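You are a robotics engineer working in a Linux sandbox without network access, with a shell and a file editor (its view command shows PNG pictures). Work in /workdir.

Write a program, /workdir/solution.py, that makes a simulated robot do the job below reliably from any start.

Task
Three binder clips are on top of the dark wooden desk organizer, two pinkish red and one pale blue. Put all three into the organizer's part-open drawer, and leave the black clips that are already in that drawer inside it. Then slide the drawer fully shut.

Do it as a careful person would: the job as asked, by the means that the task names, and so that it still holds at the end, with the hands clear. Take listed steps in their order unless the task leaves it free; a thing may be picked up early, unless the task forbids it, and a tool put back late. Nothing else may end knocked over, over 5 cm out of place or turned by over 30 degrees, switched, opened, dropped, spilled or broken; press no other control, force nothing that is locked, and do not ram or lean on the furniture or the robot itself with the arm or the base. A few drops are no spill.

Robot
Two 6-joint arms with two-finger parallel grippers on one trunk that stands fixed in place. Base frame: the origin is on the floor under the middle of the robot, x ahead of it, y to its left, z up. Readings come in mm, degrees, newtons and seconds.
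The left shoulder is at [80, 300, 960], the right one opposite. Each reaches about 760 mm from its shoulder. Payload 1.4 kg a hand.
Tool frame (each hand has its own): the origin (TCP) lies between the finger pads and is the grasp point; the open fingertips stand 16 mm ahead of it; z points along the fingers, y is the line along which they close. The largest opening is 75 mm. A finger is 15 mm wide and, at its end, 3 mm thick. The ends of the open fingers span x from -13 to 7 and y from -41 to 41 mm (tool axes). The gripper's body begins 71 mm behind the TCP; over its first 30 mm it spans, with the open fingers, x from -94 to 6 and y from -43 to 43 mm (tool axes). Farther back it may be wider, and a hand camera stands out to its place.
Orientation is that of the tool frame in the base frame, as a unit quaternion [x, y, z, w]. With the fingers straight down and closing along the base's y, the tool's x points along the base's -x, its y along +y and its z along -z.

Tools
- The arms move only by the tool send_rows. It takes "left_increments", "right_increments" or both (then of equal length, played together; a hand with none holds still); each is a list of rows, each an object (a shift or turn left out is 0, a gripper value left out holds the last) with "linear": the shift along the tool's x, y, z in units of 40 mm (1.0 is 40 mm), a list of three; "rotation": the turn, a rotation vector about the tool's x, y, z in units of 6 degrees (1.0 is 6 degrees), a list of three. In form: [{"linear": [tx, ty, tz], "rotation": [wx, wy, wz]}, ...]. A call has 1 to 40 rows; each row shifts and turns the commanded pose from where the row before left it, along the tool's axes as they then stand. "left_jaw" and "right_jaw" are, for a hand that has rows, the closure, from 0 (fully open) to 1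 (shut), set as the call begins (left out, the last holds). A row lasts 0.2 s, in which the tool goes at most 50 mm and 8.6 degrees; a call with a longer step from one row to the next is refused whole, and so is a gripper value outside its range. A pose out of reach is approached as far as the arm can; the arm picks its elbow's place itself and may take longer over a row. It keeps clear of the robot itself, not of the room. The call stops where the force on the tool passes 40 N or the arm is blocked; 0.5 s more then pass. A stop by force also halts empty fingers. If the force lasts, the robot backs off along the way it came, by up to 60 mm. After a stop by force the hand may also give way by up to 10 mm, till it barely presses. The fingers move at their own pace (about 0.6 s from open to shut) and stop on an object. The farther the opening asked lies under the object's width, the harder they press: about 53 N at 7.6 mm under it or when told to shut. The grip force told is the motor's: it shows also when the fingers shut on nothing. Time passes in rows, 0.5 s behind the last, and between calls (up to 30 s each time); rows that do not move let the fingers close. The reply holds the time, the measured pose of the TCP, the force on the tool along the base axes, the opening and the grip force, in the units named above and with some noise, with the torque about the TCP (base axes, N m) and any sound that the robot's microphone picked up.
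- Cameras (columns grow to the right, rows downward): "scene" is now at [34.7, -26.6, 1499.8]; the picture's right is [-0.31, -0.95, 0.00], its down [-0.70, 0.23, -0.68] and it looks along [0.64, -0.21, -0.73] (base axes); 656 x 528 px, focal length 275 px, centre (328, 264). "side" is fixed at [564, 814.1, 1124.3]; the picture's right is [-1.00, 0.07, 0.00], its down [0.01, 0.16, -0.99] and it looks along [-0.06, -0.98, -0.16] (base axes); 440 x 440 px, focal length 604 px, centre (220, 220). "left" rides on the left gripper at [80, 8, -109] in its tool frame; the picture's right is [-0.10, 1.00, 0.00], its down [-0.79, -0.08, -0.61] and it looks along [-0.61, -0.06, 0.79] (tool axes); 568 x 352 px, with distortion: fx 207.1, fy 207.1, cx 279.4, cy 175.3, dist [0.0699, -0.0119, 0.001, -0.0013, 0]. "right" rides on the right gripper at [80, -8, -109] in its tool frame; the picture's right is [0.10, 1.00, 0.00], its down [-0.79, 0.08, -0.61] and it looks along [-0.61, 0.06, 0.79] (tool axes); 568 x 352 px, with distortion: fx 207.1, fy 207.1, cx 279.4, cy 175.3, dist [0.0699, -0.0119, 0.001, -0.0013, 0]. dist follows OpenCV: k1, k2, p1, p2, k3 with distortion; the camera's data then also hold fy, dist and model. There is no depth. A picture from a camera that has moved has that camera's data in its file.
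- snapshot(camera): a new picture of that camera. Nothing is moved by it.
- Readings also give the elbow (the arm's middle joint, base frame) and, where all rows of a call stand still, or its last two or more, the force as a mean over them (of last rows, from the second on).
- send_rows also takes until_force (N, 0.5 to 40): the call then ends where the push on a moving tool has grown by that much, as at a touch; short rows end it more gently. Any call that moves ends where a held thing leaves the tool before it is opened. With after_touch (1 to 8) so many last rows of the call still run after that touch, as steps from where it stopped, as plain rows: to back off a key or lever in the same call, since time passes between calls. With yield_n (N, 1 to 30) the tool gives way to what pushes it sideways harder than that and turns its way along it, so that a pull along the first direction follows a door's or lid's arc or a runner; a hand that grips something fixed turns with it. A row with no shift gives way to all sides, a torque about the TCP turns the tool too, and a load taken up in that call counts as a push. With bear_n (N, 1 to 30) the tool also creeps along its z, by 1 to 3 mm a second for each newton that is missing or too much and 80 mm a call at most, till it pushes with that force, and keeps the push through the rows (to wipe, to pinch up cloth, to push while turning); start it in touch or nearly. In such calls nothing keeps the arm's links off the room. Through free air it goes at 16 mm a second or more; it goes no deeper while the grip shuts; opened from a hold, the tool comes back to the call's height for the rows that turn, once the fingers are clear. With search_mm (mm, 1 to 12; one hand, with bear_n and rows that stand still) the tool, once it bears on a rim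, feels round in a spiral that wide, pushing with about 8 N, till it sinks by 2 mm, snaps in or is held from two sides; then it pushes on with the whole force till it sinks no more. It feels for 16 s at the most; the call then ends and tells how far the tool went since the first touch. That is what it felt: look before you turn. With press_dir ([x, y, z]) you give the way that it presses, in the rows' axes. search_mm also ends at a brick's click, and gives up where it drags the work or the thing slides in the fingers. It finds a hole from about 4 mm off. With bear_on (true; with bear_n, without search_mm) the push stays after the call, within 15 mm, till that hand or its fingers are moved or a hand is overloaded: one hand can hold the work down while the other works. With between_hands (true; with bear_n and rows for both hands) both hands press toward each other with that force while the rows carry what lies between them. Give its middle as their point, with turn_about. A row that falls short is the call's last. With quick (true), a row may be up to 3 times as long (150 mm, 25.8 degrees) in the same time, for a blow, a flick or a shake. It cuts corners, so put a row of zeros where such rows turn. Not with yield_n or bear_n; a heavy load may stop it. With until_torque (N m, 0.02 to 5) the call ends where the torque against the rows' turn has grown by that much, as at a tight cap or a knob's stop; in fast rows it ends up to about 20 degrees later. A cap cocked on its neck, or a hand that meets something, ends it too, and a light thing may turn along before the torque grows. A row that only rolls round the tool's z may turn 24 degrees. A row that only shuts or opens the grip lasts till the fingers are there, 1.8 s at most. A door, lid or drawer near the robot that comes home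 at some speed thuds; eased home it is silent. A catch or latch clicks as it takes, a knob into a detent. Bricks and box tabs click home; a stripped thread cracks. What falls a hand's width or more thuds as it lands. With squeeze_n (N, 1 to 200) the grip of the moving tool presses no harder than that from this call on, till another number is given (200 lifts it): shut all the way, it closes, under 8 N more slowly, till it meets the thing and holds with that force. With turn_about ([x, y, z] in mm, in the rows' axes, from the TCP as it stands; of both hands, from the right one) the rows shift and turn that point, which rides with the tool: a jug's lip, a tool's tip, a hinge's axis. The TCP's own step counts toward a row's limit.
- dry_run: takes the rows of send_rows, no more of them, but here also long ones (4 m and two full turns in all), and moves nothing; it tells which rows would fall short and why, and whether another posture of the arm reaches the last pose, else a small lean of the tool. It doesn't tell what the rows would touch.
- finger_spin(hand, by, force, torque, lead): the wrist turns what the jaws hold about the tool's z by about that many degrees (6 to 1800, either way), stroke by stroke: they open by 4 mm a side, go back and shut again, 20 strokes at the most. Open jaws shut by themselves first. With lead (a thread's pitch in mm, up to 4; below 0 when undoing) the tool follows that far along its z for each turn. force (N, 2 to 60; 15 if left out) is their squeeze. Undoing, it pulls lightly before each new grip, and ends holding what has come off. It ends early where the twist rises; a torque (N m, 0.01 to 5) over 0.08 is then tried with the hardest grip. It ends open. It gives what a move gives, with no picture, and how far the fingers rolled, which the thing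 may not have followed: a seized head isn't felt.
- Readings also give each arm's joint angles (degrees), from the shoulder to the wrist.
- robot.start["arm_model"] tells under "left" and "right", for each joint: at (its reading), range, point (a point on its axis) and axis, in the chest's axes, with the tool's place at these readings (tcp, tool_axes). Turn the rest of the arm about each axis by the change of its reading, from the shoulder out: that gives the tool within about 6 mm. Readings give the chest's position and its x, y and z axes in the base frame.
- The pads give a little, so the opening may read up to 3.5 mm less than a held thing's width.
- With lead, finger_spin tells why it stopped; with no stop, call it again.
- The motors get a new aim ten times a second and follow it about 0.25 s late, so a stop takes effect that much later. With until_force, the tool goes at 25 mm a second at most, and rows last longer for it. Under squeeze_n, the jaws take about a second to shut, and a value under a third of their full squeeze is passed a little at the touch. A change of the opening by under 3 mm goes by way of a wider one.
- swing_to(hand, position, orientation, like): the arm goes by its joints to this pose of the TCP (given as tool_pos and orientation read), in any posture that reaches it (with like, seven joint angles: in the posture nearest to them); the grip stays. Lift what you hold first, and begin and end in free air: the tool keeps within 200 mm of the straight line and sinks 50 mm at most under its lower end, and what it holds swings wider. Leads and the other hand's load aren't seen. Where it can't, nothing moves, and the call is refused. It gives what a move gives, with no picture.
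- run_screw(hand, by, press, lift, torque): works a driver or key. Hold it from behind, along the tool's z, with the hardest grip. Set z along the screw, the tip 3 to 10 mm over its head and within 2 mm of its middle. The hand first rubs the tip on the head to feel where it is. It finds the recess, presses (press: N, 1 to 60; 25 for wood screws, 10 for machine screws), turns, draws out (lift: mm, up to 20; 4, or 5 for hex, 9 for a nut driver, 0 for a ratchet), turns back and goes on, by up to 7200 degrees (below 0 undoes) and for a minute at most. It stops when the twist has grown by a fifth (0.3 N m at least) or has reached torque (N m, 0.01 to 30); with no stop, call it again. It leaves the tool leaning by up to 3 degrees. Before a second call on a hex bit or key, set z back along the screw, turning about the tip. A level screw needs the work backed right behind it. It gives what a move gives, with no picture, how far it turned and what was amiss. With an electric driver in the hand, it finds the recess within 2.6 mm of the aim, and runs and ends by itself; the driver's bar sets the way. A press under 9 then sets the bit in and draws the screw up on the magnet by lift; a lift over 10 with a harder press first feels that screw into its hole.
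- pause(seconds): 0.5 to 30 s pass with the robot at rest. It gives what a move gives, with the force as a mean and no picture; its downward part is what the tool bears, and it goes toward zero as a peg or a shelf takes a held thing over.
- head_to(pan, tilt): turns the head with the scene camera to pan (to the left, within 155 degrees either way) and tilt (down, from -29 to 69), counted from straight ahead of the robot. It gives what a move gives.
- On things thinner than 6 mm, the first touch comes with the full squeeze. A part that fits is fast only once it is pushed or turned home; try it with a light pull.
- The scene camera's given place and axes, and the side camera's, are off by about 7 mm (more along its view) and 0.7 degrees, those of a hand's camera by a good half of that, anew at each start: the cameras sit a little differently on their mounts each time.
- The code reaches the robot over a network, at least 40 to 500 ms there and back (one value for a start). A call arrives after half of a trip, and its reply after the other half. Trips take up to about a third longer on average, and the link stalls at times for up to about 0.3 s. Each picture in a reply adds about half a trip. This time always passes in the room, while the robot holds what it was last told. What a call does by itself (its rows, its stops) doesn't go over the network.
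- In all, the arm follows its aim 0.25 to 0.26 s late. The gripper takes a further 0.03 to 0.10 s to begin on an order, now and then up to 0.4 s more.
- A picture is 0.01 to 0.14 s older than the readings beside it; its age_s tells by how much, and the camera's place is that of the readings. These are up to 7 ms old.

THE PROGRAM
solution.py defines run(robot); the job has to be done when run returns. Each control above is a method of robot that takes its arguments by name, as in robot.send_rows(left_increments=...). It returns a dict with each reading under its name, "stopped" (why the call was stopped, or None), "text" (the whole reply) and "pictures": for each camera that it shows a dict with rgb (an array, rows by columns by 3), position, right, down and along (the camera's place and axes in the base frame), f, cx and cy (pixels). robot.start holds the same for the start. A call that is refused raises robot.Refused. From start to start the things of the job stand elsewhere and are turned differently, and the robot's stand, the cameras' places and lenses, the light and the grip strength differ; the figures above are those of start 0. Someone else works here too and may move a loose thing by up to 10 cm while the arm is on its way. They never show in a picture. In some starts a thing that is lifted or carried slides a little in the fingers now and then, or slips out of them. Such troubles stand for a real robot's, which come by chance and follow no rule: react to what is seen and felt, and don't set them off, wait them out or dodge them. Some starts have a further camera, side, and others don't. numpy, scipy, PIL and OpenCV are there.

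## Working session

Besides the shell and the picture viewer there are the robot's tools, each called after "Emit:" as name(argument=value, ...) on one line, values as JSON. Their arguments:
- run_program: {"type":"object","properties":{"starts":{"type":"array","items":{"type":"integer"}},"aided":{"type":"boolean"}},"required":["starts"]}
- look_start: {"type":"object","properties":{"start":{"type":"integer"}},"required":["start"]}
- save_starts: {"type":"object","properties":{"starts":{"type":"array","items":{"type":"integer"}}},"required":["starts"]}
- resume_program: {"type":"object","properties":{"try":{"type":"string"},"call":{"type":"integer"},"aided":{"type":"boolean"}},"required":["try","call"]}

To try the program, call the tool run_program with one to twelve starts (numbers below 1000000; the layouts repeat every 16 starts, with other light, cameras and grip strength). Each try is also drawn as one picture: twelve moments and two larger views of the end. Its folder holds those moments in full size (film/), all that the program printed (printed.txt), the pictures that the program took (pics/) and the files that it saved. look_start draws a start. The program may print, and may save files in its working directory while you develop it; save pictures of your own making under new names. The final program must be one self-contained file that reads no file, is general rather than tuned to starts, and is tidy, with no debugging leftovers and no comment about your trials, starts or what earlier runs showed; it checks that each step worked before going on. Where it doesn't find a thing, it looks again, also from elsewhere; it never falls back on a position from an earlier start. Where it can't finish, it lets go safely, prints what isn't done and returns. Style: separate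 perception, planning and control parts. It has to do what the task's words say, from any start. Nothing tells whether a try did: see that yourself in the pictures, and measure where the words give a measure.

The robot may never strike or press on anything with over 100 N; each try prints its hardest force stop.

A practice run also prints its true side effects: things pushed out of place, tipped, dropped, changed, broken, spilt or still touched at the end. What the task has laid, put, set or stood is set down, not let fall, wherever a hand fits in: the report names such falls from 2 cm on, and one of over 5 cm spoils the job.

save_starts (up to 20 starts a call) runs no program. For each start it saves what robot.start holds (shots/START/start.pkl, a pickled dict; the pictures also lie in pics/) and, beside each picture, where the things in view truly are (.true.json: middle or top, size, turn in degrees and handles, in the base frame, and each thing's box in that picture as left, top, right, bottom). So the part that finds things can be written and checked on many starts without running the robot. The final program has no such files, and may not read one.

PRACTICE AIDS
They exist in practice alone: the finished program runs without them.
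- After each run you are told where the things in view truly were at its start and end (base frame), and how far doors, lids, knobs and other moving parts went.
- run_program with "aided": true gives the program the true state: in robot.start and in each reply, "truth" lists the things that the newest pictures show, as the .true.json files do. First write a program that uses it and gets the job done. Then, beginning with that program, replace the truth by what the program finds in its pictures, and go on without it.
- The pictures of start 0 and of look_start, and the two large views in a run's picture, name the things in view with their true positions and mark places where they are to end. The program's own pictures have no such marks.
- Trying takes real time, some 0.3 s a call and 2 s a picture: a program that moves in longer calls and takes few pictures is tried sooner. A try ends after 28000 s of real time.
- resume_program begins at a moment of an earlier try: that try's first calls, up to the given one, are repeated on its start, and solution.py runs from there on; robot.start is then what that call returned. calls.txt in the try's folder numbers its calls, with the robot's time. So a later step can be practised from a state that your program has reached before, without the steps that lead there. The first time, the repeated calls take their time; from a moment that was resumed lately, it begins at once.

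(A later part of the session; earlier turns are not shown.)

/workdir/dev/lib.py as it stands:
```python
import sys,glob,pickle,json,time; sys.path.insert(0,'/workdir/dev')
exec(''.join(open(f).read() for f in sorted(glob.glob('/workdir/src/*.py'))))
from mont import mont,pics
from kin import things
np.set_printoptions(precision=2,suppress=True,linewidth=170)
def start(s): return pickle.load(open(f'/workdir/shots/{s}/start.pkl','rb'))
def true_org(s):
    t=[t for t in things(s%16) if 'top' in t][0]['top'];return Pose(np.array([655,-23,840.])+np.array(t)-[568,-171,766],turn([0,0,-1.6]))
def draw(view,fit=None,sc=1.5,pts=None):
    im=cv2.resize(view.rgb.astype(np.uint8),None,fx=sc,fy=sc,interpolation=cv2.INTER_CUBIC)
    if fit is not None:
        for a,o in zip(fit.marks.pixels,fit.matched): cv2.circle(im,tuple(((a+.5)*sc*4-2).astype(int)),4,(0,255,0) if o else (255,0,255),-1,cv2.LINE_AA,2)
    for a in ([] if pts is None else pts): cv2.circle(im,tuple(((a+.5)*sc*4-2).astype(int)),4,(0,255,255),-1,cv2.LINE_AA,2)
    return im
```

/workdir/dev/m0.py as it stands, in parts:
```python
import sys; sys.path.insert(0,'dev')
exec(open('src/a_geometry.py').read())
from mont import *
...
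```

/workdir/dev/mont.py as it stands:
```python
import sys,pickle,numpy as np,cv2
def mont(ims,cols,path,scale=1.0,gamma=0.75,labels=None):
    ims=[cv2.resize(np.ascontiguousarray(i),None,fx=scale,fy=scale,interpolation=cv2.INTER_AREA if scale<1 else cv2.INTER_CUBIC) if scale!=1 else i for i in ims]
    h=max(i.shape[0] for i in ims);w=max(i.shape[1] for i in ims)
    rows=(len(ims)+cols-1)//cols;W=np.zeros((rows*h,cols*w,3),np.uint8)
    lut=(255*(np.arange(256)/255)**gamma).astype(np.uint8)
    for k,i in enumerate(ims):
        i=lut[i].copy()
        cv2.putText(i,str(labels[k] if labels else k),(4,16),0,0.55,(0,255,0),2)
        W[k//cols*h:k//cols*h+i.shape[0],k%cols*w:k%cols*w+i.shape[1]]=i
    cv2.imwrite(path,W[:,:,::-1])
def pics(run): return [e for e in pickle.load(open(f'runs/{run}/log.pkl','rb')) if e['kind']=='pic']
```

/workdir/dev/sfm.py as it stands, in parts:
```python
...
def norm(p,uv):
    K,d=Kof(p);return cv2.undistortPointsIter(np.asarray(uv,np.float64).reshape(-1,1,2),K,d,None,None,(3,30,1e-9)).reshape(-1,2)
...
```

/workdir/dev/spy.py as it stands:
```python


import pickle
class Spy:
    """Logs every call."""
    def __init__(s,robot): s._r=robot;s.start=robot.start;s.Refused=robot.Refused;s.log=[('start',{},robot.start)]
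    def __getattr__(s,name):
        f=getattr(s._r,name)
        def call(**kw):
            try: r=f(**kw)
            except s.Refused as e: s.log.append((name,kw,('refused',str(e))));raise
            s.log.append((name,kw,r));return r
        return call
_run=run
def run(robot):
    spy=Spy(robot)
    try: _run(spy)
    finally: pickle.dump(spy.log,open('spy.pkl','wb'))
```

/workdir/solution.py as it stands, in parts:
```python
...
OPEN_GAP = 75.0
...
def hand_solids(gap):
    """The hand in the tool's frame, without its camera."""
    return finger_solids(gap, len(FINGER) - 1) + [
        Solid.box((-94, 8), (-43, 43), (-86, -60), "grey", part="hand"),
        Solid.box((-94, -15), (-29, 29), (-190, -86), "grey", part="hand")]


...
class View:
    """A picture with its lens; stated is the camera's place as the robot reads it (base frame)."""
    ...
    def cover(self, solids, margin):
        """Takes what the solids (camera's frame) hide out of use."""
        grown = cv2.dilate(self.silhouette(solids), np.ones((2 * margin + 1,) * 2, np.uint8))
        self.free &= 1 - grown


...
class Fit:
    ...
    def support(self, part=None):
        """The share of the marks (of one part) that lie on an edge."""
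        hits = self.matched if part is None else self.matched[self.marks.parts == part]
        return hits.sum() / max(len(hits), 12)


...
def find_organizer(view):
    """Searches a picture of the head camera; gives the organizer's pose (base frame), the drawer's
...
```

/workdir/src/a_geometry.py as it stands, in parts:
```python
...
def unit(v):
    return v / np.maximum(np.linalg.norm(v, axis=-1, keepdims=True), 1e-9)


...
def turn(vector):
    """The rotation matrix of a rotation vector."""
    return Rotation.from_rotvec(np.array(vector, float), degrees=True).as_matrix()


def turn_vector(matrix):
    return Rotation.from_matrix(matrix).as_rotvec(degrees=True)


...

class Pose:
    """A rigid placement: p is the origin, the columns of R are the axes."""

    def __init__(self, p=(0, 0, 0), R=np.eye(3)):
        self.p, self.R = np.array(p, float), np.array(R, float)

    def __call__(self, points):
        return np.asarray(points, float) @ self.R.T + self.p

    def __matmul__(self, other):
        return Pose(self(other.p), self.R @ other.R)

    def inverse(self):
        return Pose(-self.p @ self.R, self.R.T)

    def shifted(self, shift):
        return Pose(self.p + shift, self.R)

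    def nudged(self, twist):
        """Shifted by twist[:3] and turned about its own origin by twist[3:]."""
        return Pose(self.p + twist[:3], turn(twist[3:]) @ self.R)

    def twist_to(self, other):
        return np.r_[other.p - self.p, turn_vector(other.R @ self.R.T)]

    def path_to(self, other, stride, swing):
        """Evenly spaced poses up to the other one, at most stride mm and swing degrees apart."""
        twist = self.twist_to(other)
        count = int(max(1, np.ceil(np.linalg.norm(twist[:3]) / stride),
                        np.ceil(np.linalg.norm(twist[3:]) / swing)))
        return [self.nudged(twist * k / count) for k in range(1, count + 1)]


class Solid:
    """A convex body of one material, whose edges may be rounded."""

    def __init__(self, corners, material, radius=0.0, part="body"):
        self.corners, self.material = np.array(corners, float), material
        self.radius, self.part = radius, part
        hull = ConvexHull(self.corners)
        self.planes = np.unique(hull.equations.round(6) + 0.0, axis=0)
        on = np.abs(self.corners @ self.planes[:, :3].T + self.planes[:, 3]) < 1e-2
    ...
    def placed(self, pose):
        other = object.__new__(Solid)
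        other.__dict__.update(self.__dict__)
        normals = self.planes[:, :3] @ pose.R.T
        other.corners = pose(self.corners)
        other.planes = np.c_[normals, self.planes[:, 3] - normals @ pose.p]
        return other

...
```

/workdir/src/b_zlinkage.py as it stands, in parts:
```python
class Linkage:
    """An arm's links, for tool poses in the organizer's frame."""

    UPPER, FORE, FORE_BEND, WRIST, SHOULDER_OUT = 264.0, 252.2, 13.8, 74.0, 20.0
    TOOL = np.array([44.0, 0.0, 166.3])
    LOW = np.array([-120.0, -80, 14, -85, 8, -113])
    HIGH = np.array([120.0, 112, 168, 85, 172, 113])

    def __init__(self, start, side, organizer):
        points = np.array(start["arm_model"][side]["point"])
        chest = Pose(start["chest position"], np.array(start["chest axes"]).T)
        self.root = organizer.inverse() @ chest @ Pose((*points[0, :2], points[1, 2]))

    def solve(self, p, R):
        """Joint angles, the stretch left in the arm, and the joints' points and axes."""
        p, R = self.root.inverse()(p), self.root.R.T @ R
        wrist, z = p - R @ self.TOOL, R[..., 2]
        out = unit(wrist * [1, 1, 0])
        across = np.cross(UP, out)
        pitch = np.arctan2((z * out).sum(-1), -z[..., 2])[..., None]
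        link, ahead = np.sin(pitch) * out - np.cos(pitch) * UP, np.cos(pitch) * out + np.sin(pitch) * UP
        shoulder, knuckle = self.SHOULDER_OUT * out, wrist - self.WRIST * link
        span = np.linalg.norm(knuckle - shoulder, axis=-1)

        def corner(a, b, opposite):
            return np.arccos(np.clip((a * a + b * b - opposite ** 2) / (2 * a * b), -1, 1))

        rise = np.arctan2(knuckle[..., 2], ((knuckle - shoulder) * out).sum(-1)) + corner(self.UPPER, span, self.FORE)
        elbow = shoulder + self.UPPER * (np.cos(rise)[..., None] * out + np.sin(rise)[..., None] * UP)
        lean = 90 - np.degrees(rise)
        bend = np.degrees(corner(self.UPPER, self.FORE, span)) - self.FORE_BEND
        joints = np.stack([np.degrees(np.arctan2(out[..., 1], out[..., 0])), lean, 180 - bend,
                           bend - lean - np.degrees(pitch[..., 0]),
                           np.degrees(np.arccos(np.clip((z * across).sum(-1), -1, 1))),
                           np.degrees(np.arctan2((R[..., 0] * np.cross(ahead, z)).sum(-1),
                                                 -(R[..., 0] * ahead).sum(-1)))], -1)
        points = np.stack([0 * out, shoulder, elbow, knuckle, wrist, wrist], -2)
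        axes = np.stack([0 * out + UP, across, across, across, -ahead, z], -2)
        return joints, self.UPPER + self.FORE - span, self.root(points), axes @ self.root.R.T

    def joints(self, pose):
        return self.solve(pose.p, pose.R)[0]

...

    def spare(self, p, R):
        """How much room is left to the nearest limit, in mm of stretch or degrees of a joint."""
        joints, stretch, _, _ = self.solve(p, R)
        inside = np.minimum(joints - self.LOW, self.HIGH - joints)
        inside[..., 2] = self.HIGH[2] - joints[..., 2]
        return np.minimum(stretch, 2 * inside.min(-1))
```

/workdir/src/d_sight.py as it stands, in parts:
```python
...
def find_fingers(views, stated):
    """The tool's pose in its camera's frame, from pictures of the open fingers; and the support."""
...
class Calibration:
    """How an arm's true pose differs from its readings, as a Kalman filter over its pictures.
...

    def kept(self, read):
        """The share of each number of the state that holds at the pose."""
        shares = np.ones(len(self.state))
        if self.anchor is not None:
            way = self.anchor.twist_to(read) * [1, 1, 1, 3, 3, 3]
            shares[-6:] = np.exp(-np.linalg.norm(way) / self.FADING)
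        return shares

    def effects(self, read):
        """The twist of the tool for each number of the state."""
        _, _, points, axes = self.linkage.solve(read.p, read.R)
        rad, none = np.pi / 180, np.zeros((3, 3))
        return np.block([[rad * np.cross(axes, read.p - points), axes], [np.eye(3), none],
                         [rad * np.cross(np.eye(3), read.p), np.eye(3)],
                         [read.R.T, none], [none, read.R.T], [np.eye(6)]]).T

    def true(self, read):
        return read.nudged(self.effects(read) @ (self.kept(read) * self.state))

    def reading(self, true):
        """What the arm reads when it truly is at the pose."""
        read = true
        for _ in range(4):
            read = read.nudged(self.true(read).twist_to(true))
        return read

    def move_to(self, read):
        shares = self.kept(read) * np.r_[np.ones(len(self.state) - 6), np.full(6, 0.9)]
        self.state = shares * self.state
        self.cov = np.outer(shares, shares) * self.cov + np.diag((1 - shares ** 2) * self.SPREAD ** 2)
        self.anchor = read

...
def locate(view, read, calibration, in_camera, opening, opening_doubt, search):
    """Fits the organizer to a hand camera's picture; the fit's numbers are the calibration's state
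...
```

```bash
cd /workdir; python - <<'E'
s=open('src/a_geometry.py').read()
a=s.index('class Pose:');b=s.index('class Solid:')
s=s[:a]+'''class Pose:
    """A rigid placement, or a row of them: p is the origin, the columns of R are the axes."""

    def __init__(self, p=(0, 0, 0), R=np.eye(3)):
        self.p, self.R = np.array(p, float), np.array(R, float)

    @classmethod
    def row(cls, poses):
        return cls([pose.p for pose in poses], [pose.R for pose in poses])

    def __getitem__(self, which):
        return Pose(self.p[which], self.R[which])

    def __len__(self):
        return len(self.p)

    def __call__(self, points):
        """The points carried by the pose, or by each pose of the row."""
        origin = self.p if self.p.ndim == 1 else self.p[:, None]
        return np.asarray(points, float) @ np.swapaxes(self.R, -1, -2) + origin

    def __matmul__(self, other):
        return Pose(self.p + (self.R @ other.p[..., None])[..., 0], self.R @ other.R)

    def inverse(self):
        return Pose(R=np.swapaxes(self.R, -1, -2)) @ Pose(-self.p)

    def shifted(self, shift):
        return Pose(self.p + shift, self.R)

    def nudged(self, twist):
        """Shifted by twist[:3] and turned about its own origin by twist[3:]."""
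        return Pose(self.p + twist[..., :3], turn(twist[..., 3:]) @ self.R)

    def twist_to(self, other):
        return np.concatenate([other.p - self.p, turn_vector(other.R @ np.swapaxes(self.R, -1, -2))], -1)

    def path_to(self, other, stride):
        """A row of poses up to the other one, at most stride mm and a fifth as many degrees apart."""
        twist = self.twist_to(other)
        count = int(max(np.linalg.norm(twist[:3]), 5 * np.linalg.norm(twist[3:])) / stride) + 1
        return self.nudged(np.arange(1, count + 1)[:, None] / count * twist)


def tool_axes(heading, tilt):
    """The tool pointing down, with its fingers tilted toward the heading."""
    angles = np.stack(np.broadcast_arrays(heading, -np.asarray(tilt, float)), -1)
    return Rotation.from_euler("ZY", angles, degrees=True).as_matrix() * [-1, 1, -1]


'''+s[b:]
open('src/a_geometry.py','w').write(s)

s=open('src/d_sight.py').read()
a=s.index('    def kept(self');b=s.index('    def move_to(self')
s=s[:a]+'''    def kept(self, read):
        """The share of each number of the state that holds at the pose."""
        shares = np.ones((*read.p.shape[:-1], len(self.state)))
        if self.anchor is not None:
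            way = self.anchor.twist_to(read) * [1, 1, 1, 3, 3, 3]
            shares[..., -6:] = np.exp(-np.linalg.norm(way, axis=-1, keepdims=True) / self.FADING)
        return shares

    def effects(self, read):
        """The twist of the tool for each number of the state."""
        _, _, points, axes = self.linkage.solve(read)
        own, place = np.swapaxes(read.R, -1, -2), read.p[..., None, :]
        rad, none, each = np.pi / 180, 0 * own, 0 * own + np.eye(3)
        return np.swapaxes(np.block([[rad * np.cross(axes, place - points), axes],
                                     [each, none], [rad * np.cross(each, place), each],
                                     [own, none], [none, own], [each, none], [none, each]]), -1, -2)

    def true(self, read):
        return read.nudged((self.effects(read) @ (self.kept(read) * self.state)[..., None])[..., 0])

    def reading(self, true, rounds=4):
        """What the arm reads when it truly is at the pose."""
        read = true
        for _ in range(rounds):
            read = read.nudged(self.true(read).twist_to(true))
        return read

'''+s[b:]
open('src/d_sight.py','w').write(s)

s=open('src/b_zlinkage.py').read()
s=s.replace('''    def solve(self, p, R):
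        """Joint angles, the stretch left in the arm, and the joints' points and axes."""
        p, R = self.root.inverse()(p), self.root.R.T @ R
        wrist, z = p - R @ self.TOOL, R[..., 2]
''','''    def solve(self, pose):
        """Joint angles, the stretch left in the arm, and the joints' points and axes."""
        tool = self.root.inverse() @ pose
        wrist, x, z = tool.p - tool.R @ self.TOOL, tool.R[..., 0], tool.R[..., 2]
''').replace('''np.degrees(np.arctan2((R[..., 0] * np.cross(ahead, z)).sum(-1),
                                                 -(R[..., 0] * ahead).sum(-1)))], -1)''','''np.degrees(np.arctan2((x * np.cross(ahead, z)).sum(-1), -(x * ahead).sum(-1)))], -1)''')
s=s.replace('self.solve(pose.p, pose.R)[0]','self.solve(pose)[0]').replace('def spare(self, p, R)','def spare(self, pose)').replace('self.solve(p, R)','self.solve(pose)')
s=s.replace('''    """An arm's links, for tool poses in the organizer's frame."""''','''    """An arm's links, for tool poses in the given frame."""''').replace('side, organizer):','side, frame):').replace('organizer.inverse() @ chest','frame.inverse() @ chest')
open('src/b_zlinkage.py','w').write(s)
E
cat > src/g_control.py <<'E'


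# ======================================================================================
# Control
# ======================================================================================

class Arm:
    """One arm, moved by its readings (base frame)."""

    FRICTION = np.array([0.2, 0.58, 0.33, 0.3, 0.24, 0.27])

    def __init__(self, robot, side):
        self.robot, self.side = robot, side
        self.linkage = Linkage(robot.start, side, Pose())
        self.aim = None
        self.note(robot.start)

    def note(self, reply):
        """Takes the readings. The aim can lie off them only as far as friction lets a joint lag."""
        self.read = Pose(reply[f"{self.side}_tool_pos"],
                         Rotation.from_quat(reply[f"{self.side}_orientation"]).as_matrix())
        self.gap = float(reply[f"{self.side}_finger_gap"])
        self.force = np.array(reply[f"{self.side}_force"], float)
        self.joints = self.linkage.joints(self.read)
        lag = 0 * self.joints if self.aim is None or reply["stopped"] else self.linkage.joints(self.aim) - self.joints
        self.lag = np.clip(lag, -1.2 * self.FRICTION, 1.2 * self.FRICTION)
        self.aim = self.linkage.pose(self.joints + self.lag)

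    def send(self, aims, **options):
        """Plays the aims as rows; gives the reason if the arm was stopped on the way."""
        for first in range(0, len(aims), 40):
            rows = []
            for aim in aims[first:first + 40]:
                step = self.aim.inverse() @ aim
                rows.append({"linear": (step.p / 40).tolist(), "rotation": (turn_vector(step.R) / 6).tolist()})
                self.aim = aim
            reply = self.robot.send_rows(**{f"{self.side}_increments": rows}, **options)
            self.note(reply)
            if reply["stopped"]:
                return reply["stopped"]
        return None

    def follow(self, path, **options):
        """Goes along a row of poses, leading each joint by what friction makes it lag."""
        joints, lag, aims = self.joints, self.lag, [self.aim]
        for wanted in self.linkage.joints(path):
            lag = np.clip(lag + 8 * (wanted - joints), np.minimum(lag, -self.FRICTION), np.maximum(lag, self.FRICTION))
            joints = wanted
            aims.extend(aims[-1].path_to(self.linkage.pose(joints + lag), 40))
        return self.send(aims[1:], **options)

    def set_gap(self, gap, **options):
        closure = float(np.clip(1 - gap / OPEN_GAP, 0, 1))
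        return self.send([self.aim] * 4, **{f"{self.side}_jaw": closure}, **options)
E
cat > dev/e4.py <<'E'
np.set_printoptions(precision=1,suppress=True)
class H(Arm):
    def setup(s,org,op):
        s.org=org;s.op=op;s.cal=Calibration(Linkage(s.robot.start,s.side,org));s.inc=None
        s.stated=View(s.robot.start['pictures'][s.side]).stated.inverse()@Arm(s.robot,s.side).read
    def pose(s): return s.cal.true(s.org.inverse()@s.read)
    def travel(s,p,stride=30): return s.follow(s.read.path_to(p,stride))
    def go(s,pose,stride=30):
        while s.cal.linkage.spare(s.cal.reading(pose))<25: pose=pose.shifted(5*unit((s.cal.linkage.root.p-pose.p)*[1,1,0]))
        want=s.org@s.cal.reading(pose);st=s.travel(want,stride);s.e=want.twist_to(s.read)[:3]
        if st: print('STOP',st)
    def look(s):
        r=s.robot.snapshot(camera=s.side);v=View(r['pictures'][s.side]);first=s.inc is None
        if first: s.inc,_=find_fingers([v,View(s.robot.start['pictures'][s.side])],s.stated)
        v.cover([x.placed(s.inc) for x in hand_solids(s.gap)],3);read=s.org.inverse()@v.stated@s.stated
        s.cal.move_to(read);fit,place=locate(v,read,s.cal,s.inc,s.op,3 if first else .5,first)
        s.cal.state,s.cal.cov,s.op=fit.x[:-1],fit.cov[:-1,:-1],fit.x[-1]
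        c=place(fit.x)['body'].inverse()
        s.robot.log.append(('view',dict(side=s.side,gap=s.gap,inc=(s.inc.p,s.inc.R),pose=(c.p,c.R),op=s.op,support=fit.support()),r))
        return '%.2f/%.0f/%.0f'%(fit.support(),s.op,np.linalg.norm(s.e))
def run(robot):
    L,R=H(robot,'left'),H(robot,'right')
    R.travel(R.read.shifted([0,0,max(0,1000-R.read.p[2])]));R.travel(Pose([280,-400,1010],tool_axes(-20,10)))
    robot.head_to(pan=0,tilt=48);r=robot.snapshot(camera='scene');v=View(r['pictures']['scene'])
    org,op,sup=find_organizer(v);out=['%.2f/%.0f'%(sup,op)]
    robot.log.append(('view',dict(side='scene',pose=(v.pose.p,v.pose.R),op=op,support=sup),r))
    L.setup(org,op);R.setup(org,op)
    for p,y,t in (([-170,170,160],0,20),([-120,140,110],-20,28),([-130,240,100],5,30),([-150,-20,70],-60,20)):
        L.go(Pose(p,tool_axes(y,t)));out.append(L.look())
    L.go(Pose([-200,150,150],tool_axes(-20,20)));L.travel(Pose([300,420,1020],tool_axes(20,10)))
    for p,y,t in (([-235,-150,150],0,20),([-150,-150,80],0,20),([-150,-170,70],60,15),([-130,-150,50],-50,15)):
        R.go(Pose(p,tool_axes(y,t)));out.append(R.look())
    print(*out)
E
cat src/*.py dev/e4.py dev/spy.py > solution.py; cat > /tmp/t3.py <<'E'
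import sys; sys.path.insert(0,'dev')
from lib import *
for s in range(16):
    st=start(s);t=time.time();org,op,sup=find_organizer(View(st['pictures']['scene']));print(s,true_org(s).twist_to(org),round(op),round(sup,2),round(time.time()-t,1))
lk=Linkage(st,'left',org);c=Calibration(lk);c.state+=1
P=Pose([[-100,100,100],[-120,100,80]],tool_axes([0,10],[30,40]));print(c.reading(P).p,c.reading(P[1]).p,lk.spare(P),[p.p for p in P[0].path_to(P[1],30)])
E
python /tmp/t3.py
```

```text
0 [  4.12  -0.85 -24.27   0.     0.     0.46] 80 0.57 7.4
1 [  0.05 -10.85  -5.99   0.     0.     0.22] 80 0.58 7.3
2 [-9.35 10.89  3.26  0.    0.    0.55] 80 0.49 7.8
3 [ 1.7  -3.5   7.06  0.    0.   -0.17] 81 0.61 7.5
4 [  6.46   3.23 -25.57   0.     0.     1.36] 12 0.51 8.2
5 [-6.37  6.51 -2.73  0.    0.    0.02] 79 0.59 7.2
6 [26.66 -4.69 -6.04  0.    0.    0.85] 82 0.52 6.9
7 [ 3.74 -1.14 -9.17  0.    0.    0.9 ] 81 0.59 7.9
8 [-1.29 -1.97 13.85  0.    0.    0.34] 78 0.51 8.0
9 [  2.59 -13.62  -7.47   0.     0.     0.98] 81 0.58 7.5
10 [ -3.06   2.64 -15.37   0.     0.     0.03] 81 0.68 6.2
11 [  8.49  -3.37 -17.74   0.     0.     0.66] 83 0.7 7.0
12 [ 9.67  3.53 -1.13  0.    0.    0.01] 90 0.47 7.3
13 [ 4.42 -4.95  7.11  0.    0.   -0.8 ] 78 0.52 6.2
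14 [-2.04 -8.19 -2.48  0.    0.    0.76] 12 0.51 8.6
15 [ 7.8  20.51 -3.92  0.    0.    1.62] 83 0.75 8.6
[[ -96.65   91.31  113.32]
 [-115.87   90.97   93.76]] [-115.87   90.97   93.76] [41.77 99.32] [array([-106.67,  100.  ,   93.33]), array([-113.33,  100.  ,   86.67]), array([-120.,  100.,   80.])]
```

Emit:
run_program(starts=[100,101,102,103,106,107,110,113], aided=true)

```text
start 100: the program ran to its end; ended at 44 s after 22 calls; force stops 0; side effects: none; picture: runs/009_start100/film.png
truly, at the start (base frame, mm): binder clip middle [629.0, 80.0, 858.0], turned -54.0 degrees; clip drawer top [618.0, -171.0, 766.0], turned -92.0 degrees; binder clip middle [745.0, 218.0, 858.0], turned -149.0 degrees; binder clip middle [702.0, 64.0, 858.0], turned -104.0 degrees; clip drawer middle [589.0, -170.0, 782.0], slid to 80.0 (shut 0.0, open 110.0); glasses case lid middle [657.0, -127.0, 870.0], turned to -0.0 degrees (shut 0.0, open 100.0)
truly, at the end (base frame, mm): binder clip middle [629.0, 80.0, 858.0], turned -54.0 degrees; clip drawer top [618.0, -171.0, 766.0], turned -92.0 degrees; binder clip middle [745.0, 218.0, 858.0], turned -149.0 degrees; binder clip middle [702.0, 64.0, 858.0], turned -104.0 degrees; clip drawer middle [589.0, -170.0, 782.0], slid to 80.0 (shut 0.0, open 110.0); binder clip middle [610.0, -201.0, 784.0], turned -10.0 degrees; glasses case lid middle [657.0, -127.0, 870.0], turned to -0.0 degrees (shut 0.0, open 100.0); glasses case middle [657.0, -127.0, 850.0], turned -88.0 degrees; binder clip middle [632.0, -141.0, 784.0], turned -50.0 degrees; binder clip middle [629.0, -261.0, 784.0], turned 30.0 degrees; binder clip middle [613.0, -81.0, 784.0], turned -90.0 degrees; desk organizer middle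 [705.0, -23.0, 798.0], turned -92.0 degrees; knitted hat middle [812.0, -202.0, 876.0]; pencil middle [786.0, -375.0, 853.0], turned -83.0 degrees; composition book middle [715.0, -425.0, 770.0], turned -91.0 degrees; staple remover middle [691.0, -457.0, 800.0], turned -160.0 degrees
truly, parts that move: clip drawer slides from 0 (shut) to 110 (open) mm: 80 at the start, 80 to 80 on the way, 80 at the end; glasses case lid turns from 0 (shut) to 100 (open) degrees: -0 at the start, -0 to -0 on the way, -0 at the end; stamp drawer slides from 0 (shut) to 110 (open) mm: 0 at the start, 0 to 0 on the way, 0 at the end
0.68/85 0.83/81/2 0.85/81/2 0.84/81/8 0.78/81/2 0.78/81/1 0.77/81/1 0.61/81/3 0.74/81/3

start 101: the program ran to its end; ended at 41 s after 22 calls; force stops 0; side effects: none; picture: runs/009_start101/film.png
truly, at the start (base frame, mm): binder clip middle [668.0, 134.0, 858.0], turned -175.0 degrees; clip drawer top [568.0, -221.0, 766.0], turned -92.0 degrees; binder clip middle [583.0, 33.0, 858.0], turned -96.0 degrees; binder clip middle [723.0, 84.0, 858.0], turned 144.0 degrees; clip drawer middle [539.0, -220.0, 782.0], slid to 80.0 (shut 0.0, open 110.0); glasses case lid middle [607.0, -177.0, 870.0], turned to -0.0 degrees (shut 0.0, open 100.0); glasses case middle [607.0, -177.0, 850.0], turned -88.0 degrees; binder clip middle [563.0, -131.0, 784.0], turned -90.0 degrees; binder clip middle [560.0, -251.0, 784.0], turned -10.0 degrees; binder clip middle [582.0, -191.0, 784.0], turned -50.0 degrees; binder clip middle [579.0, -311.0, 784.0], turned 30.0 degrees
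truly, at the end (base frame, mm): binder clip middle [668.0, 134.0, 858.0], turned -175.0 degrees; clip drawer top [568.0, -221.0, 766.0], turned -92.0 degrees; binder clip middle [583.0, 33.0, 858.0], turned -96.0 degrees; binder clip middle [723.0, 84.0, 858.0], turned 144.0 degrees; clip drawer middle [539.0, -220.0, 782.0], slid to 80.0 (shut 0.0, open 110.0); glasses case lid middle [607.0, -177.0, 870.0], turned to -0.0 degrees (shut 0.0, open 100.0); glasses case middle [607.0, -177.0, 850.0], turned -88.0 degrees; binder clip middle [560.0, -251.0, 784.0], turned -10.0 degrees; binder clip middle [582.0, -191.0, 784.0], turned -50.0 degrees; binder clip middle [563.0, -131.0, 784.0], turned -90.0 degrees; binder clip middle [579.0, -311.0, 784.0], turned 30.0 degrees; desk organizer middle [655.0, -73.0, 798.0], turned -92.0 degrees; knitted hat middle [762.0, -252.0, 876.0]; pencil middle [735.0, -425.0, 853.0], turned -83.0 degrees; diskette box middle [812.0, -235.0, 794.0], turned -90.0 degrees; pencil cup middle [735.0, -442.0, 829.0], turned -90.0 degrees
truly, parts that move: clip drawer slides from 0 (shut) to 110 (open) mm: 80 at the start, 80 to 80 on the way, 80 at the end; glasses case lid turns from 0 (shut) to 100 (open) degrees: -0 at the start, -0 to -0 on the way, -0 at the end; stamp drawer slides from 0 (shut) to 110 (open) mm: 0 at the start, 0 to 0 on the way, 0 at the end
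0.73/82 0.76/81/2 0.71/81/1 0.83/81/4 0.77/81/5 0.74/80/3 0.78/80/6 0.47/80/4 0.61/80/2

start 102: the program ran to its end; ended at 47 s after 22 calls; force stops 0; side effects: none; picture: runs/009_start102/film.png
truly, at the start (base frame, mm): binder clip middle [657.0, 305.0, 858.0], turned -172.0 degrees; clip drawer top [568.0, -121.0, 766.0], turned -92.0 degrees; binder clip middle [614.0, 51.0, 858.0], turned 155.0 degrees; binder clip middle [708.0, 123.0, 858.0], turned 175.0 degrees; clip drawer middle [539.0, -120.0, 782.0], slid to 80.0 (shut 0.0, open 110.0); binder clip middle [579.0, -211.0, 784.0], turned 30.0 degrees; binder clip middle [560.0, -151.0, 784.0], turned -10.0 degrees; staple remover middle [641.0, -407.0, 800.0], turned -160.0 degrees; binder clip middle [582.0, -91.0, 784.0], turned -50.0 degrees; composition book middle [665.0, -375.0, 770.0], turned -91.0 degrees; glasses case lid middle [607.0, -77.0, 870.0], turned to -0.0 degrees (shut 0.0, open 100.0); spiral notebook middle [660.0, -392.0, 756.0], turned -88.0 degrees; glasses case middle [607.0, -77.0, 850.0], turned -88.0 degrees; binder clip middle [563.0, -31.0, 784.0], turned -90.0 degrees; pen middle [731.0, -358.0, 849.0], turned -107.0 degrees; pencil middle [736.0, -325.0, 853.0], turned -83.0 degrees
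truly, at the end (base frame, mm): binder clip middle [657.0, 305.0, 858.0], turned -172.0 degrees; clip drawer top [568.0, -121.0, 766.0], turned -92.0 degrees; binder clip middle [614.0, 51.0, 858.0], turned 155.0 degrees; binder clip middle [708.0, 123.0, 858.0], turned 175.0 degrees; clip drawer middle [539.0, -120.0, 782.0], slid to 80.0 (shut 0.0, open 110.0); glasses case lid middle [607.0, -77.0, 870.0], turned to -0.0 degrees (shut 0.0, open 100.0); binder clip middle [560.0, -151.0, 784.0], turned -10.0 degrees; glasses case middle [607.0, -77.0, 850.0], turned -88.0 degrees; binder clip middle [582.0, -91.0, 784.0], turned -50.0 degrees; binder clip middle [579.0, -211.0, 784.0], turned 30.0 degrees; binder clip middle [563.0, -31.0, 784.0], turned -90.0 degrees; desk organizer middle [655.0, 27.0, 798.0], turned -92.0 degrees; knitted hat middle [762.0, -152.0, 876.0]; pencil middle [736.0, -325.0, 853.0], turned -83.0 degrees; composition book middle [665.0, -375.0, 770.0], turned -91.0 degrees; staple remover middle [641.0, -407.0, 800.0], turned -160.0 degrees
truly, parts that move: clip drawer slides from 0 (shut) to 110 (open) mm: 80 at the start, 80 to 80 on the way, 80 at the end; glasses case lid turns from 0 (shut) to 100 (open) degrees: -0 at the start, -0 to -0 on the way, -0 at the end; stamp drawer slides from 0 (shut) to 110 (open) mm: 0 at the start, 0 to 0 on the way, 0 at the end
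0.73/82 0.78/80/1 0.62/80/3 0.86/80/2 0.70/80/3 0.79/81/1 0.74/81/1 0.50/81/1 0.70/81/2

start 103: the program ran to its end; ended at 47 s after 22 calls; force stops 0; side effects: none; picture: runs/009_start103/film.png
truly, at the start (base frame, mm): binder clip middle [693.0, 62.0, 858.0], turned 107.0 degrees; clip drawer top [568.0, -221.0, 766.0], turned -92.0 degrees; binder clip middle [582.0, 160.0, 858.0], turned 108.0 degrees; binder clip middle [612.0, 19.0, 858.0], turned -155.0 degrees; clip drawer middle [539.0, -220.0, 782.0], slid to 80.0 (shut 0.0, open 110.0); glasses case lid middle [607.0, -177.0, 870.0], turned to -0.0 degrees (shut 0.0, open 100.0); glasses case middle [607.0, -177.0, 850.0], turned -88.0 degrees; binder clip middle [560.0, -251.0, 784.0], turned -10.0 degrees; binder clip middle [563.0, -131.0, 784.0], turned -90.0 degrees; binder clip middle [582.0, -191.0, 784.0], turned -50.0 degrees; binder clip middle [579.0, -311.0, 784.0], turned 30.0 degrees
truly, at the end (base frame, mm): binder clip middle [693.0, 62.0, 858.0], turned 107.0 degrees; clip drawer top [568.0, -221.0, 766.0], turned -92.0 degrees; binder clip middle [582.0, 160.0, 858.0], turned 108.0 degrees; binder clip middle [612.0, 19.0, 858.0], turned -155.0 degrees; clip drawer middle [539.0, -220.0, 782.0], slid to 80.0 (shut 0.0, open 110.0); glasses case lid middle [607.0, -177.0, 870.0], turned to -0.0 degrees (shut 0.0, open 100.0); glasses case middle [607.0, -177.0, 850.0], turned -88.0 degrees; binder clip middle [560.0, -251.0, 784.0], turned -10.0 degrees; binder clip middle [582.0, -191.0, 784.0], turned -50.0 degrees; binder clip middle [563.0, -131.0, 784.0], turned -90.0 degrees; binder clip middle [579.0, -311.0, 784.0], turned 30.0 degrees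; desk organizer middle [655.0, -73.0, 798.0], turned -92.0 degrees; knitted hat middle [762.0, -252.0, 876.0]; pencil middle [735.0, -425.0, 853.0], turned -83.0 degrees; diskette box middle [812.0, -235.0, 794.0], turned -90.0 degrees; pencil cup middle [735.0, -442.0, 829.0], turned -90.0 degrees
truly, parts that move: clip drawer slides from 0 (shut) to 110 (open) mm: 80 at the start, 80 to 80 on the way, 80 at the end; glasses case lid turns from 0 (shut) to 100 (open) degrees: -0 at the start, -0 to -0 on the way, -0 at the end; stamp drawer slides from 0 (shut) to 110 (open) mm: 0 at the start, 0 to 0 on the way, 0 at the end
0.67/81 0.73/80/1 0.64/80/2 0.85/80/3 0.75/80/2 0.78/81/2 0.76/80/2 0.44/80/6 0.64/80/4

start 106: the program ran to its end; ended at 48 s after 22 calls; force stops 0; side effects: none; picture: runs/009_start106/film.png
truly, at the start (base frame, mm): binder clip middle [718.0, 227.0, 858.0], turned -158.0 degrees; clip drawer top [568.0, -171.0, 766.0], turned -92.0 degrees; binder clip middle [648.0, 231.0, 858.0], turned 178.0 degrees; binder clip middle [695.0, 84.0, 858.0], turned -28.0 degrees; clip drawer middle [539.0, -170.0, 782.0], slid to 80.0 (shut 0.0, open 110.0); glasses case lid middle [607.0, -127.0, 870.0], turned to -0.0 degrees (shut 0.0, open 100.0); glasses case middle [607.0, -127.0, 850.0], turned -88.0 degrees; binder clip middle [563.0, -81.0, 784.0], turned -90.0 degrees; binder clip middle [560.0, -201.0, 784.0], turned -10.0 degrees; binder clip middle [582.0, -141.0, 784.0], turned -50.0 degrees; binder clip middle [579.0, -261.0, 784.0], turned 30.0 degrees
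truly, at the end (base frame, mm): binder clip middle [718.0, 227.0, 858.0], turned -158.0 degrees; clip drawer top [568.0, -171.0, 766.0], turned -92.0 degrees; binder clip middle [648.0, 231.0, 858.0], turned 178.0 degrees; binder clip middle [695.0, 84.0, 858.0], turned -28.0 degrees; clip drawer middle [539.0, -170.0, 782.0], slid to 80.0 (shut 0.0, open 110.0); glasses case lid middle [607.0, -127.0, 870.0], turned to -0.0 degrees (shut 0.0, open 100.0); glasses case middle [607.0, -127.0, 850.0], turned -88.0 degrees; binder clip middle [560.0, -201.0, 784.0], turned -10.0 degrees; binder clip middle [582.0, -141.0, 784.0], turned -50.0 degrees; binder clip middle [563.0, -81.0, 784.0], turned -90.0 degrees; binder clip middle [579.0, -261.0, 784.0], turned 30.0 degrees; desk organizer middle [655.0, -23.0, 798.0], turned -92.0 degrees; knitted hat middle [762.0, -202.0, 876.0]; pencil middle [735.0, -375.0, 853.0], turned -83.0 degrees; diskette box middle [812.0, -185.0, 794.0], turned -90.0 degrees; pencil cup middle [735.0, -392.0, 829.0], turned -90.0 degrees
truly, parts that move: clip drawer slides from 0 (shut) to 110 (open) mm: 80 at the start, 80 to 80 on the way, 80 at the end; glasses case lid turns from 0 (shut) to 100 (open) degrees: -0 at the start, -0 to -0 on the way, -0 at the end; stamp drawer slides from 0 (shut) to 110 (open) mm: 0 at the start, 0 to 0 on the way, 0 at the end
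0.72/82 0.64/80/2 0.62/80/2 0.89/80/2 0.74/80/1 0.80/80/1 0.77/80/2 0.48/80/1 0.53/80/3

start 107: the program ran to its end; ended at 44 s after 22 calls; force stops 0; side effects: none; picture: runs/009_start107/film.png
truly, at the start (base frame, mm): binder clip middle [708.0, 230.0, 858.0], turned 92.0 degrees; clip drawer top [568.0, -121.0, 766.0], turned -92.0 degrees; binder clip middle [667.0, 281.0, 858.0], turned -95.0 degrees; binder clip middle [672.0, 124.0, 858.0], turned -47.0 degrees; clip drawer middle [539.0, -120.0, 782.0], slid to 80.0 (shut 0.0, open 110.0); binder clip middle [579.0, -211.0, 784.0], turned 30.0 degrees; binder clip middle [560.0, -151.0, 784.0], turned -10.0 degrees; staple remover middle [641.0, -407.0, 800.0], turned -160.0 degrees; binder clip middle [582.0, -91.0, 784.0], turned -50.0 degrees; composition book middle [665.0, -375.0, 770.0], turned -91.0 degrees; spiral notebook middle [660.0, -392.0, 756.0], turned -88.0 degrees; glasses case lid middle [607.0, -77.0, 870.0], turned to -0.0 degrees (shut 0.0, open 100.0); glasses case middle [607.0, -77.0, 850.0], turned -88.0 degrees; binder clip middle [563.0, -31.0, 784.0], turned -90.0 degrees; pen middle [731.0, -358.0, 849.0], turned -107.0 degrees; pencil middle [736.0, -325.0, 853.0], turned -83.0 degrees
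truly, at the end (base frame, mm): binder clip middle [708.0, 230.0, 858.0], turned 92.0 degrees; clip drawer top [568.0, -121.0, 766.0], turned -92.0 degrees; binder clip middle [667.0, 281.0, 858.0], turned -95.0 degrees; binder clip middle [672.0, 124.0, 858.0], turned -47.0 degrees; clip drawer middle [539.0, -120.0, 782.0], slid to 80.0 (shut 0.0, open 110.0); glasses case lid middle [607.0, -77.0, 870.0], turned to -0.0 degrees (shut 0.0, open 100.0); glasses case middle [607.0, -77.0, 850.0], turned -88.0 degrees; binder clip middle [560.0, -151.0, 784.0], turned -10.0 degrees; binder clip middle [582.0, -91.0, 784.0], turned -50.0 degrees; binder clip middle [579.0, -211.0, 784.0], turned 30.0 degrees; binder clip middle [563.0, -31.0, 784.0], turned -90.0 degrees; desk organizer middle [655.0, 27.0, 798.0], turned -92.0 degrees; knitted hat middle [762.0, -152.0, 876.0]; pencil middle [736.0, -325.0, 853.0], turned -83.0 degrees; composition book middle [665.0, -375.0, 770.0], turned -91.0 degrees; diskette box middle [812.0, -135.0, 794.0], turned -90.0 degrees
truly, parts that move: clip drawer slides from 0 (shut) to 110 (open) mm: 80 at the start, 80 to 80 on the way, 80 at the end; glasses case lid turns from 0 (shut) to 100 (open) degrees: -0 at the start, -0 to -0 on the way, -0 at the end; stamp drawer slides from 0 (shut) to 110 (open) mm: 0 at the start, 0 to 0 on the way, 0 at the end; writing board slides from 0 (shut) to 300 (open) mm: 0 at the start, 0 to 0 on the way, 0 at the end
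0.70/81 0.68/80/2 0.63/80/4 0.86/80/10 0.72/80/3 0.75/80/5 0.70/80/4 0.39/80/2 0.54/81/2

start 110: the program ran to its end; ended at 40 s after 22 calls; force stops 0; side effects: none; picture: runs/009_start110/film.png
truly, at the start (base frame, mm): binder clip middle [659.0, 269.0, 858.0], turned 80.0 degrees; clip drawer top [618.0, -121.0, 766.0], turned -92.0 degrees; binder clip middle [635.0, 180.0, 858.0], turned -107.0 degrees; binder clip middle [651.0, 70.0, 858.0], turned -2.0 degrees; clip drawer middle [589.0, -120.0, 782.0], slid to 80.0 (shut 0.0, open 110.0); binder clip middle [629.0, -211.0, 784.0], turned 30.0 degrees; binder clip middle [610.0, -151.0, 784.0], turned -10.0 degrees; staple remover middle [691.0, -407.0, 800.0], turned -160.0 degrees; binder clip middle [632.0, -91.0, 784.0], turned -50.0 degrees; glasses case lid middle [657.0, -77.0, 870.0], turned to -0.0 degrees (shut 0.0, open 100.0); glasses case middle [657.0, -77.0, 850.0], turned -88.0 degrees; composition book middle [715.0, -375.0, 770.0], turned -91.0 degrees; spiral notebook middle [710.0, -392.0, 756.0], turned -88.0 degrees; binder clip middle [613.0, -31.0, 784.0], turned -90.0 degrees; pen middle [781.0, -358.0, 849.0], turned -107.0 degrees; pencil middle [786.0, -325.0, 853.0], turned -83.0 degrees
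truly, at the end (base frame, mm): binder clip middle [659.0, 269.0, 858.0], turned 80.0 degrees; clip drawer top [618.0, -121.0, 766.0], turned -92.0 degrees; binder clip middle [635.0, 180.0, 858.0], turned -107.0 degrees; binder clip middle [651.0, 70.0, 858.0], turned -2.0 degrees; clip drawer middle [589.0, -120.0, 782.0], slid to 80.0 (shut 0.0, open 110.0); binder clip middle [610.0, -151.0, 784.0], turned -10.0 degrees; glasses case lid middle [657.0, -77.0, 870.0], turned to -0.0 degrees (shut 0.0, open 100.0); glasses case middle [657.0, -77.0, 850.0], turned -88.0 degrees; binder clip middle [632.0, -91.0, 784.0], turned -50.0 degrees; binder clip middle [629.0, -211.0, 784.0], turned 30.0 degrees; binder clip middle [613.0, -31.0, 784.0], turned -90.0 degrees; desk organizer middle [705.0, 27.0, 798.0], turned -92.0 degrees; knitted hat middle [812.0, -152.0, 876.0]; composition book middle [715.0, -375.0, 770.0], turned -91.0 degrees; pencil middle [786.0, -325.0, 853.0], turned -83.0 degrees; staple remover middle [691.0, -407.0, 800.0], turned -160.0 degrees
truly, parts that move: clip drawer slides from 0 (shut) to 110 (open) mm: 80 at the start, 80 to 80 on the way, 80 at the end; glasses case lid turns from 0 (shut) to 100 (open) degrees: -0 at the start, -0 to -0 on the way, -0 at the end; stamp drawer slides from 0 (shut) to 110 (open) mm: 0 at the start, 0 to 0 on the way, 0 at the end; writing board slides from 0 (shut) to 300 (open) mm: 0 at the start, 0 to 0 on the way, 0 at the end
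0.68/83 0.81/81/2 0.74/81/1 0.84/81/3 0.76/81/5 0.77/81/1 0.82/80/2 0.71/80/5 0.79/81/5

start 113: the program ran to its end; ended at 42 s after 22 calls; force stops 0; side effects: none; picture: runs/009_start113/film.png
truly, at the start (base frame, mm): binder clip middle [665.0, 184.0, 858.0], turned -140.0 degrees; clip drawer top [568.0, -221.0, 766.0], turned -92.0 degrees; binder clip middle [638.0, -48.0, 858.0], turned -140.0 degrees; binder clip middle [585.0, 52.0, 858.0], turned 166.0 degrees; clip drawer middle [539.0, -220.0, 782.0], slid to 80.0 (shut 0.0, open 110.0); glasses case lid middle [607.0, -177.0, 870.0], turned to -0.0 degrees (shut 0.0, open 100.0); glasses case middle [607.0, -177.0, 850.0], turned -88.0 degrees; binder clip middle [563.0, -131.0, 784.0], turned -90.0 degrees; binder clip middle [560.0, -251.0, 784.0], turned -10.0 degrees; binder clip middle [582.0, -191.0, 784.0], turned -50.0 degrees; binder clip middle [579.0, -311.0, 784.0], turned 30.0 degrees; desk organizer middle [655.0, -73.0, 798.0], turned -92.0 degrees
truly, at the end (base frame, mm): binder clip middle [665.0, 184.0, 858.0], turned -140.0 degrees; clip drawer top [568.0, -221.0, 766.0], turned -92.0 degrees; binder clip middle [638.0, -48.0, 858.0], turned -140.0 degrees; binder clip middle [585.0, 52.0, 858.0], turned 166.0 degrees; clip drawer middle [539.0, -220.0, 782.0], slid to 80.0 (shut 0.0, open 110.0); glasses case lid middle [607.0, -177.0, 870.0], turned to -0.0 degrees (shut 0.0, open 100.0); glasses case middle [607.0, -177.0, 850.0], turned -88.0 degrees; binder clip middle [560.0, -251.0, 784.0], turned -10.0 degrees; binder clip middle [582.0, -191.0, 784.0], turned -50.0 degrees; binder clip middle [563.0, -131.0, 784.0], turned -90.0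 degrees; binder clip middle [579.0, -311.0, 784.0], turned 30.0 degrees; desk organizer middle [655.0, -73.0, 798.0], turned -92.0 degrees; knitted hat middle [762.0, -252.0, 876.0]; pencil middle [735.0, -425.0, 853.0], turned -83.0 degrees; diskette box middle [812.0, -235.0, 794.0], turned -90.0 degrees; pencil cup middle [735.0, -442.0, 829.0], turned -90.0 degrees
truly, parts that move: clip drawer slides from 0 (shut) to 110 (open) mm: 80 at the start, 80 to 80 on the way, 80 at the end; glasses case lid turns from 0 (shut) to 100 (open) degrees: -0 at the start, -0 to -0 on the way, -0 at the end; stamp drawer slides from 0 (shut) to 110 (open) mm: 0 at the start, 0 to 0 on the way, 0 at the end
0.75/80 0.75/80/2 0.64/80/1 0.87/80/6 0.81/80/3 0.76/80/2 0.81/80/4 0.53/80/3 0.59/80/3
```

```bash
cd /workdir; cat >> dev/lib.py <<'E'
def spy(run): return pickle.load(open(f'/workdir/runs/{run}/spy.pkl','rb'))
def views(run):
    out=[]
    for name,kw,r in spy(run):
        if name=='view':
            v=View(r['pictures'][kw['side']]);v.pose=Pose(*kw['pose']);v.info=kw;v.truth=r.get('truth')
            if 'inc' in kw: v.inc=Pose(*kw['inc']);v.cover([x.placed(v.inc) for x in hand_solids(kw['gap'])],3)
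            out.append(v)
    return out
E
cat > /tmp/t4.py <<'E'
import sys; sys.path.insert(0,'dev')
from lib import *
V=views('009_start101')
mont([v.rgb.astype(np.uint8)[:352,:568] if i else v.rgb.astype(np.uint8)[60:412,44:612] for i,v in enumerate(V)],3,'v/a.png',1.1,1.0)
E
python /tmp/t4.py
```

```text
(no output)
```

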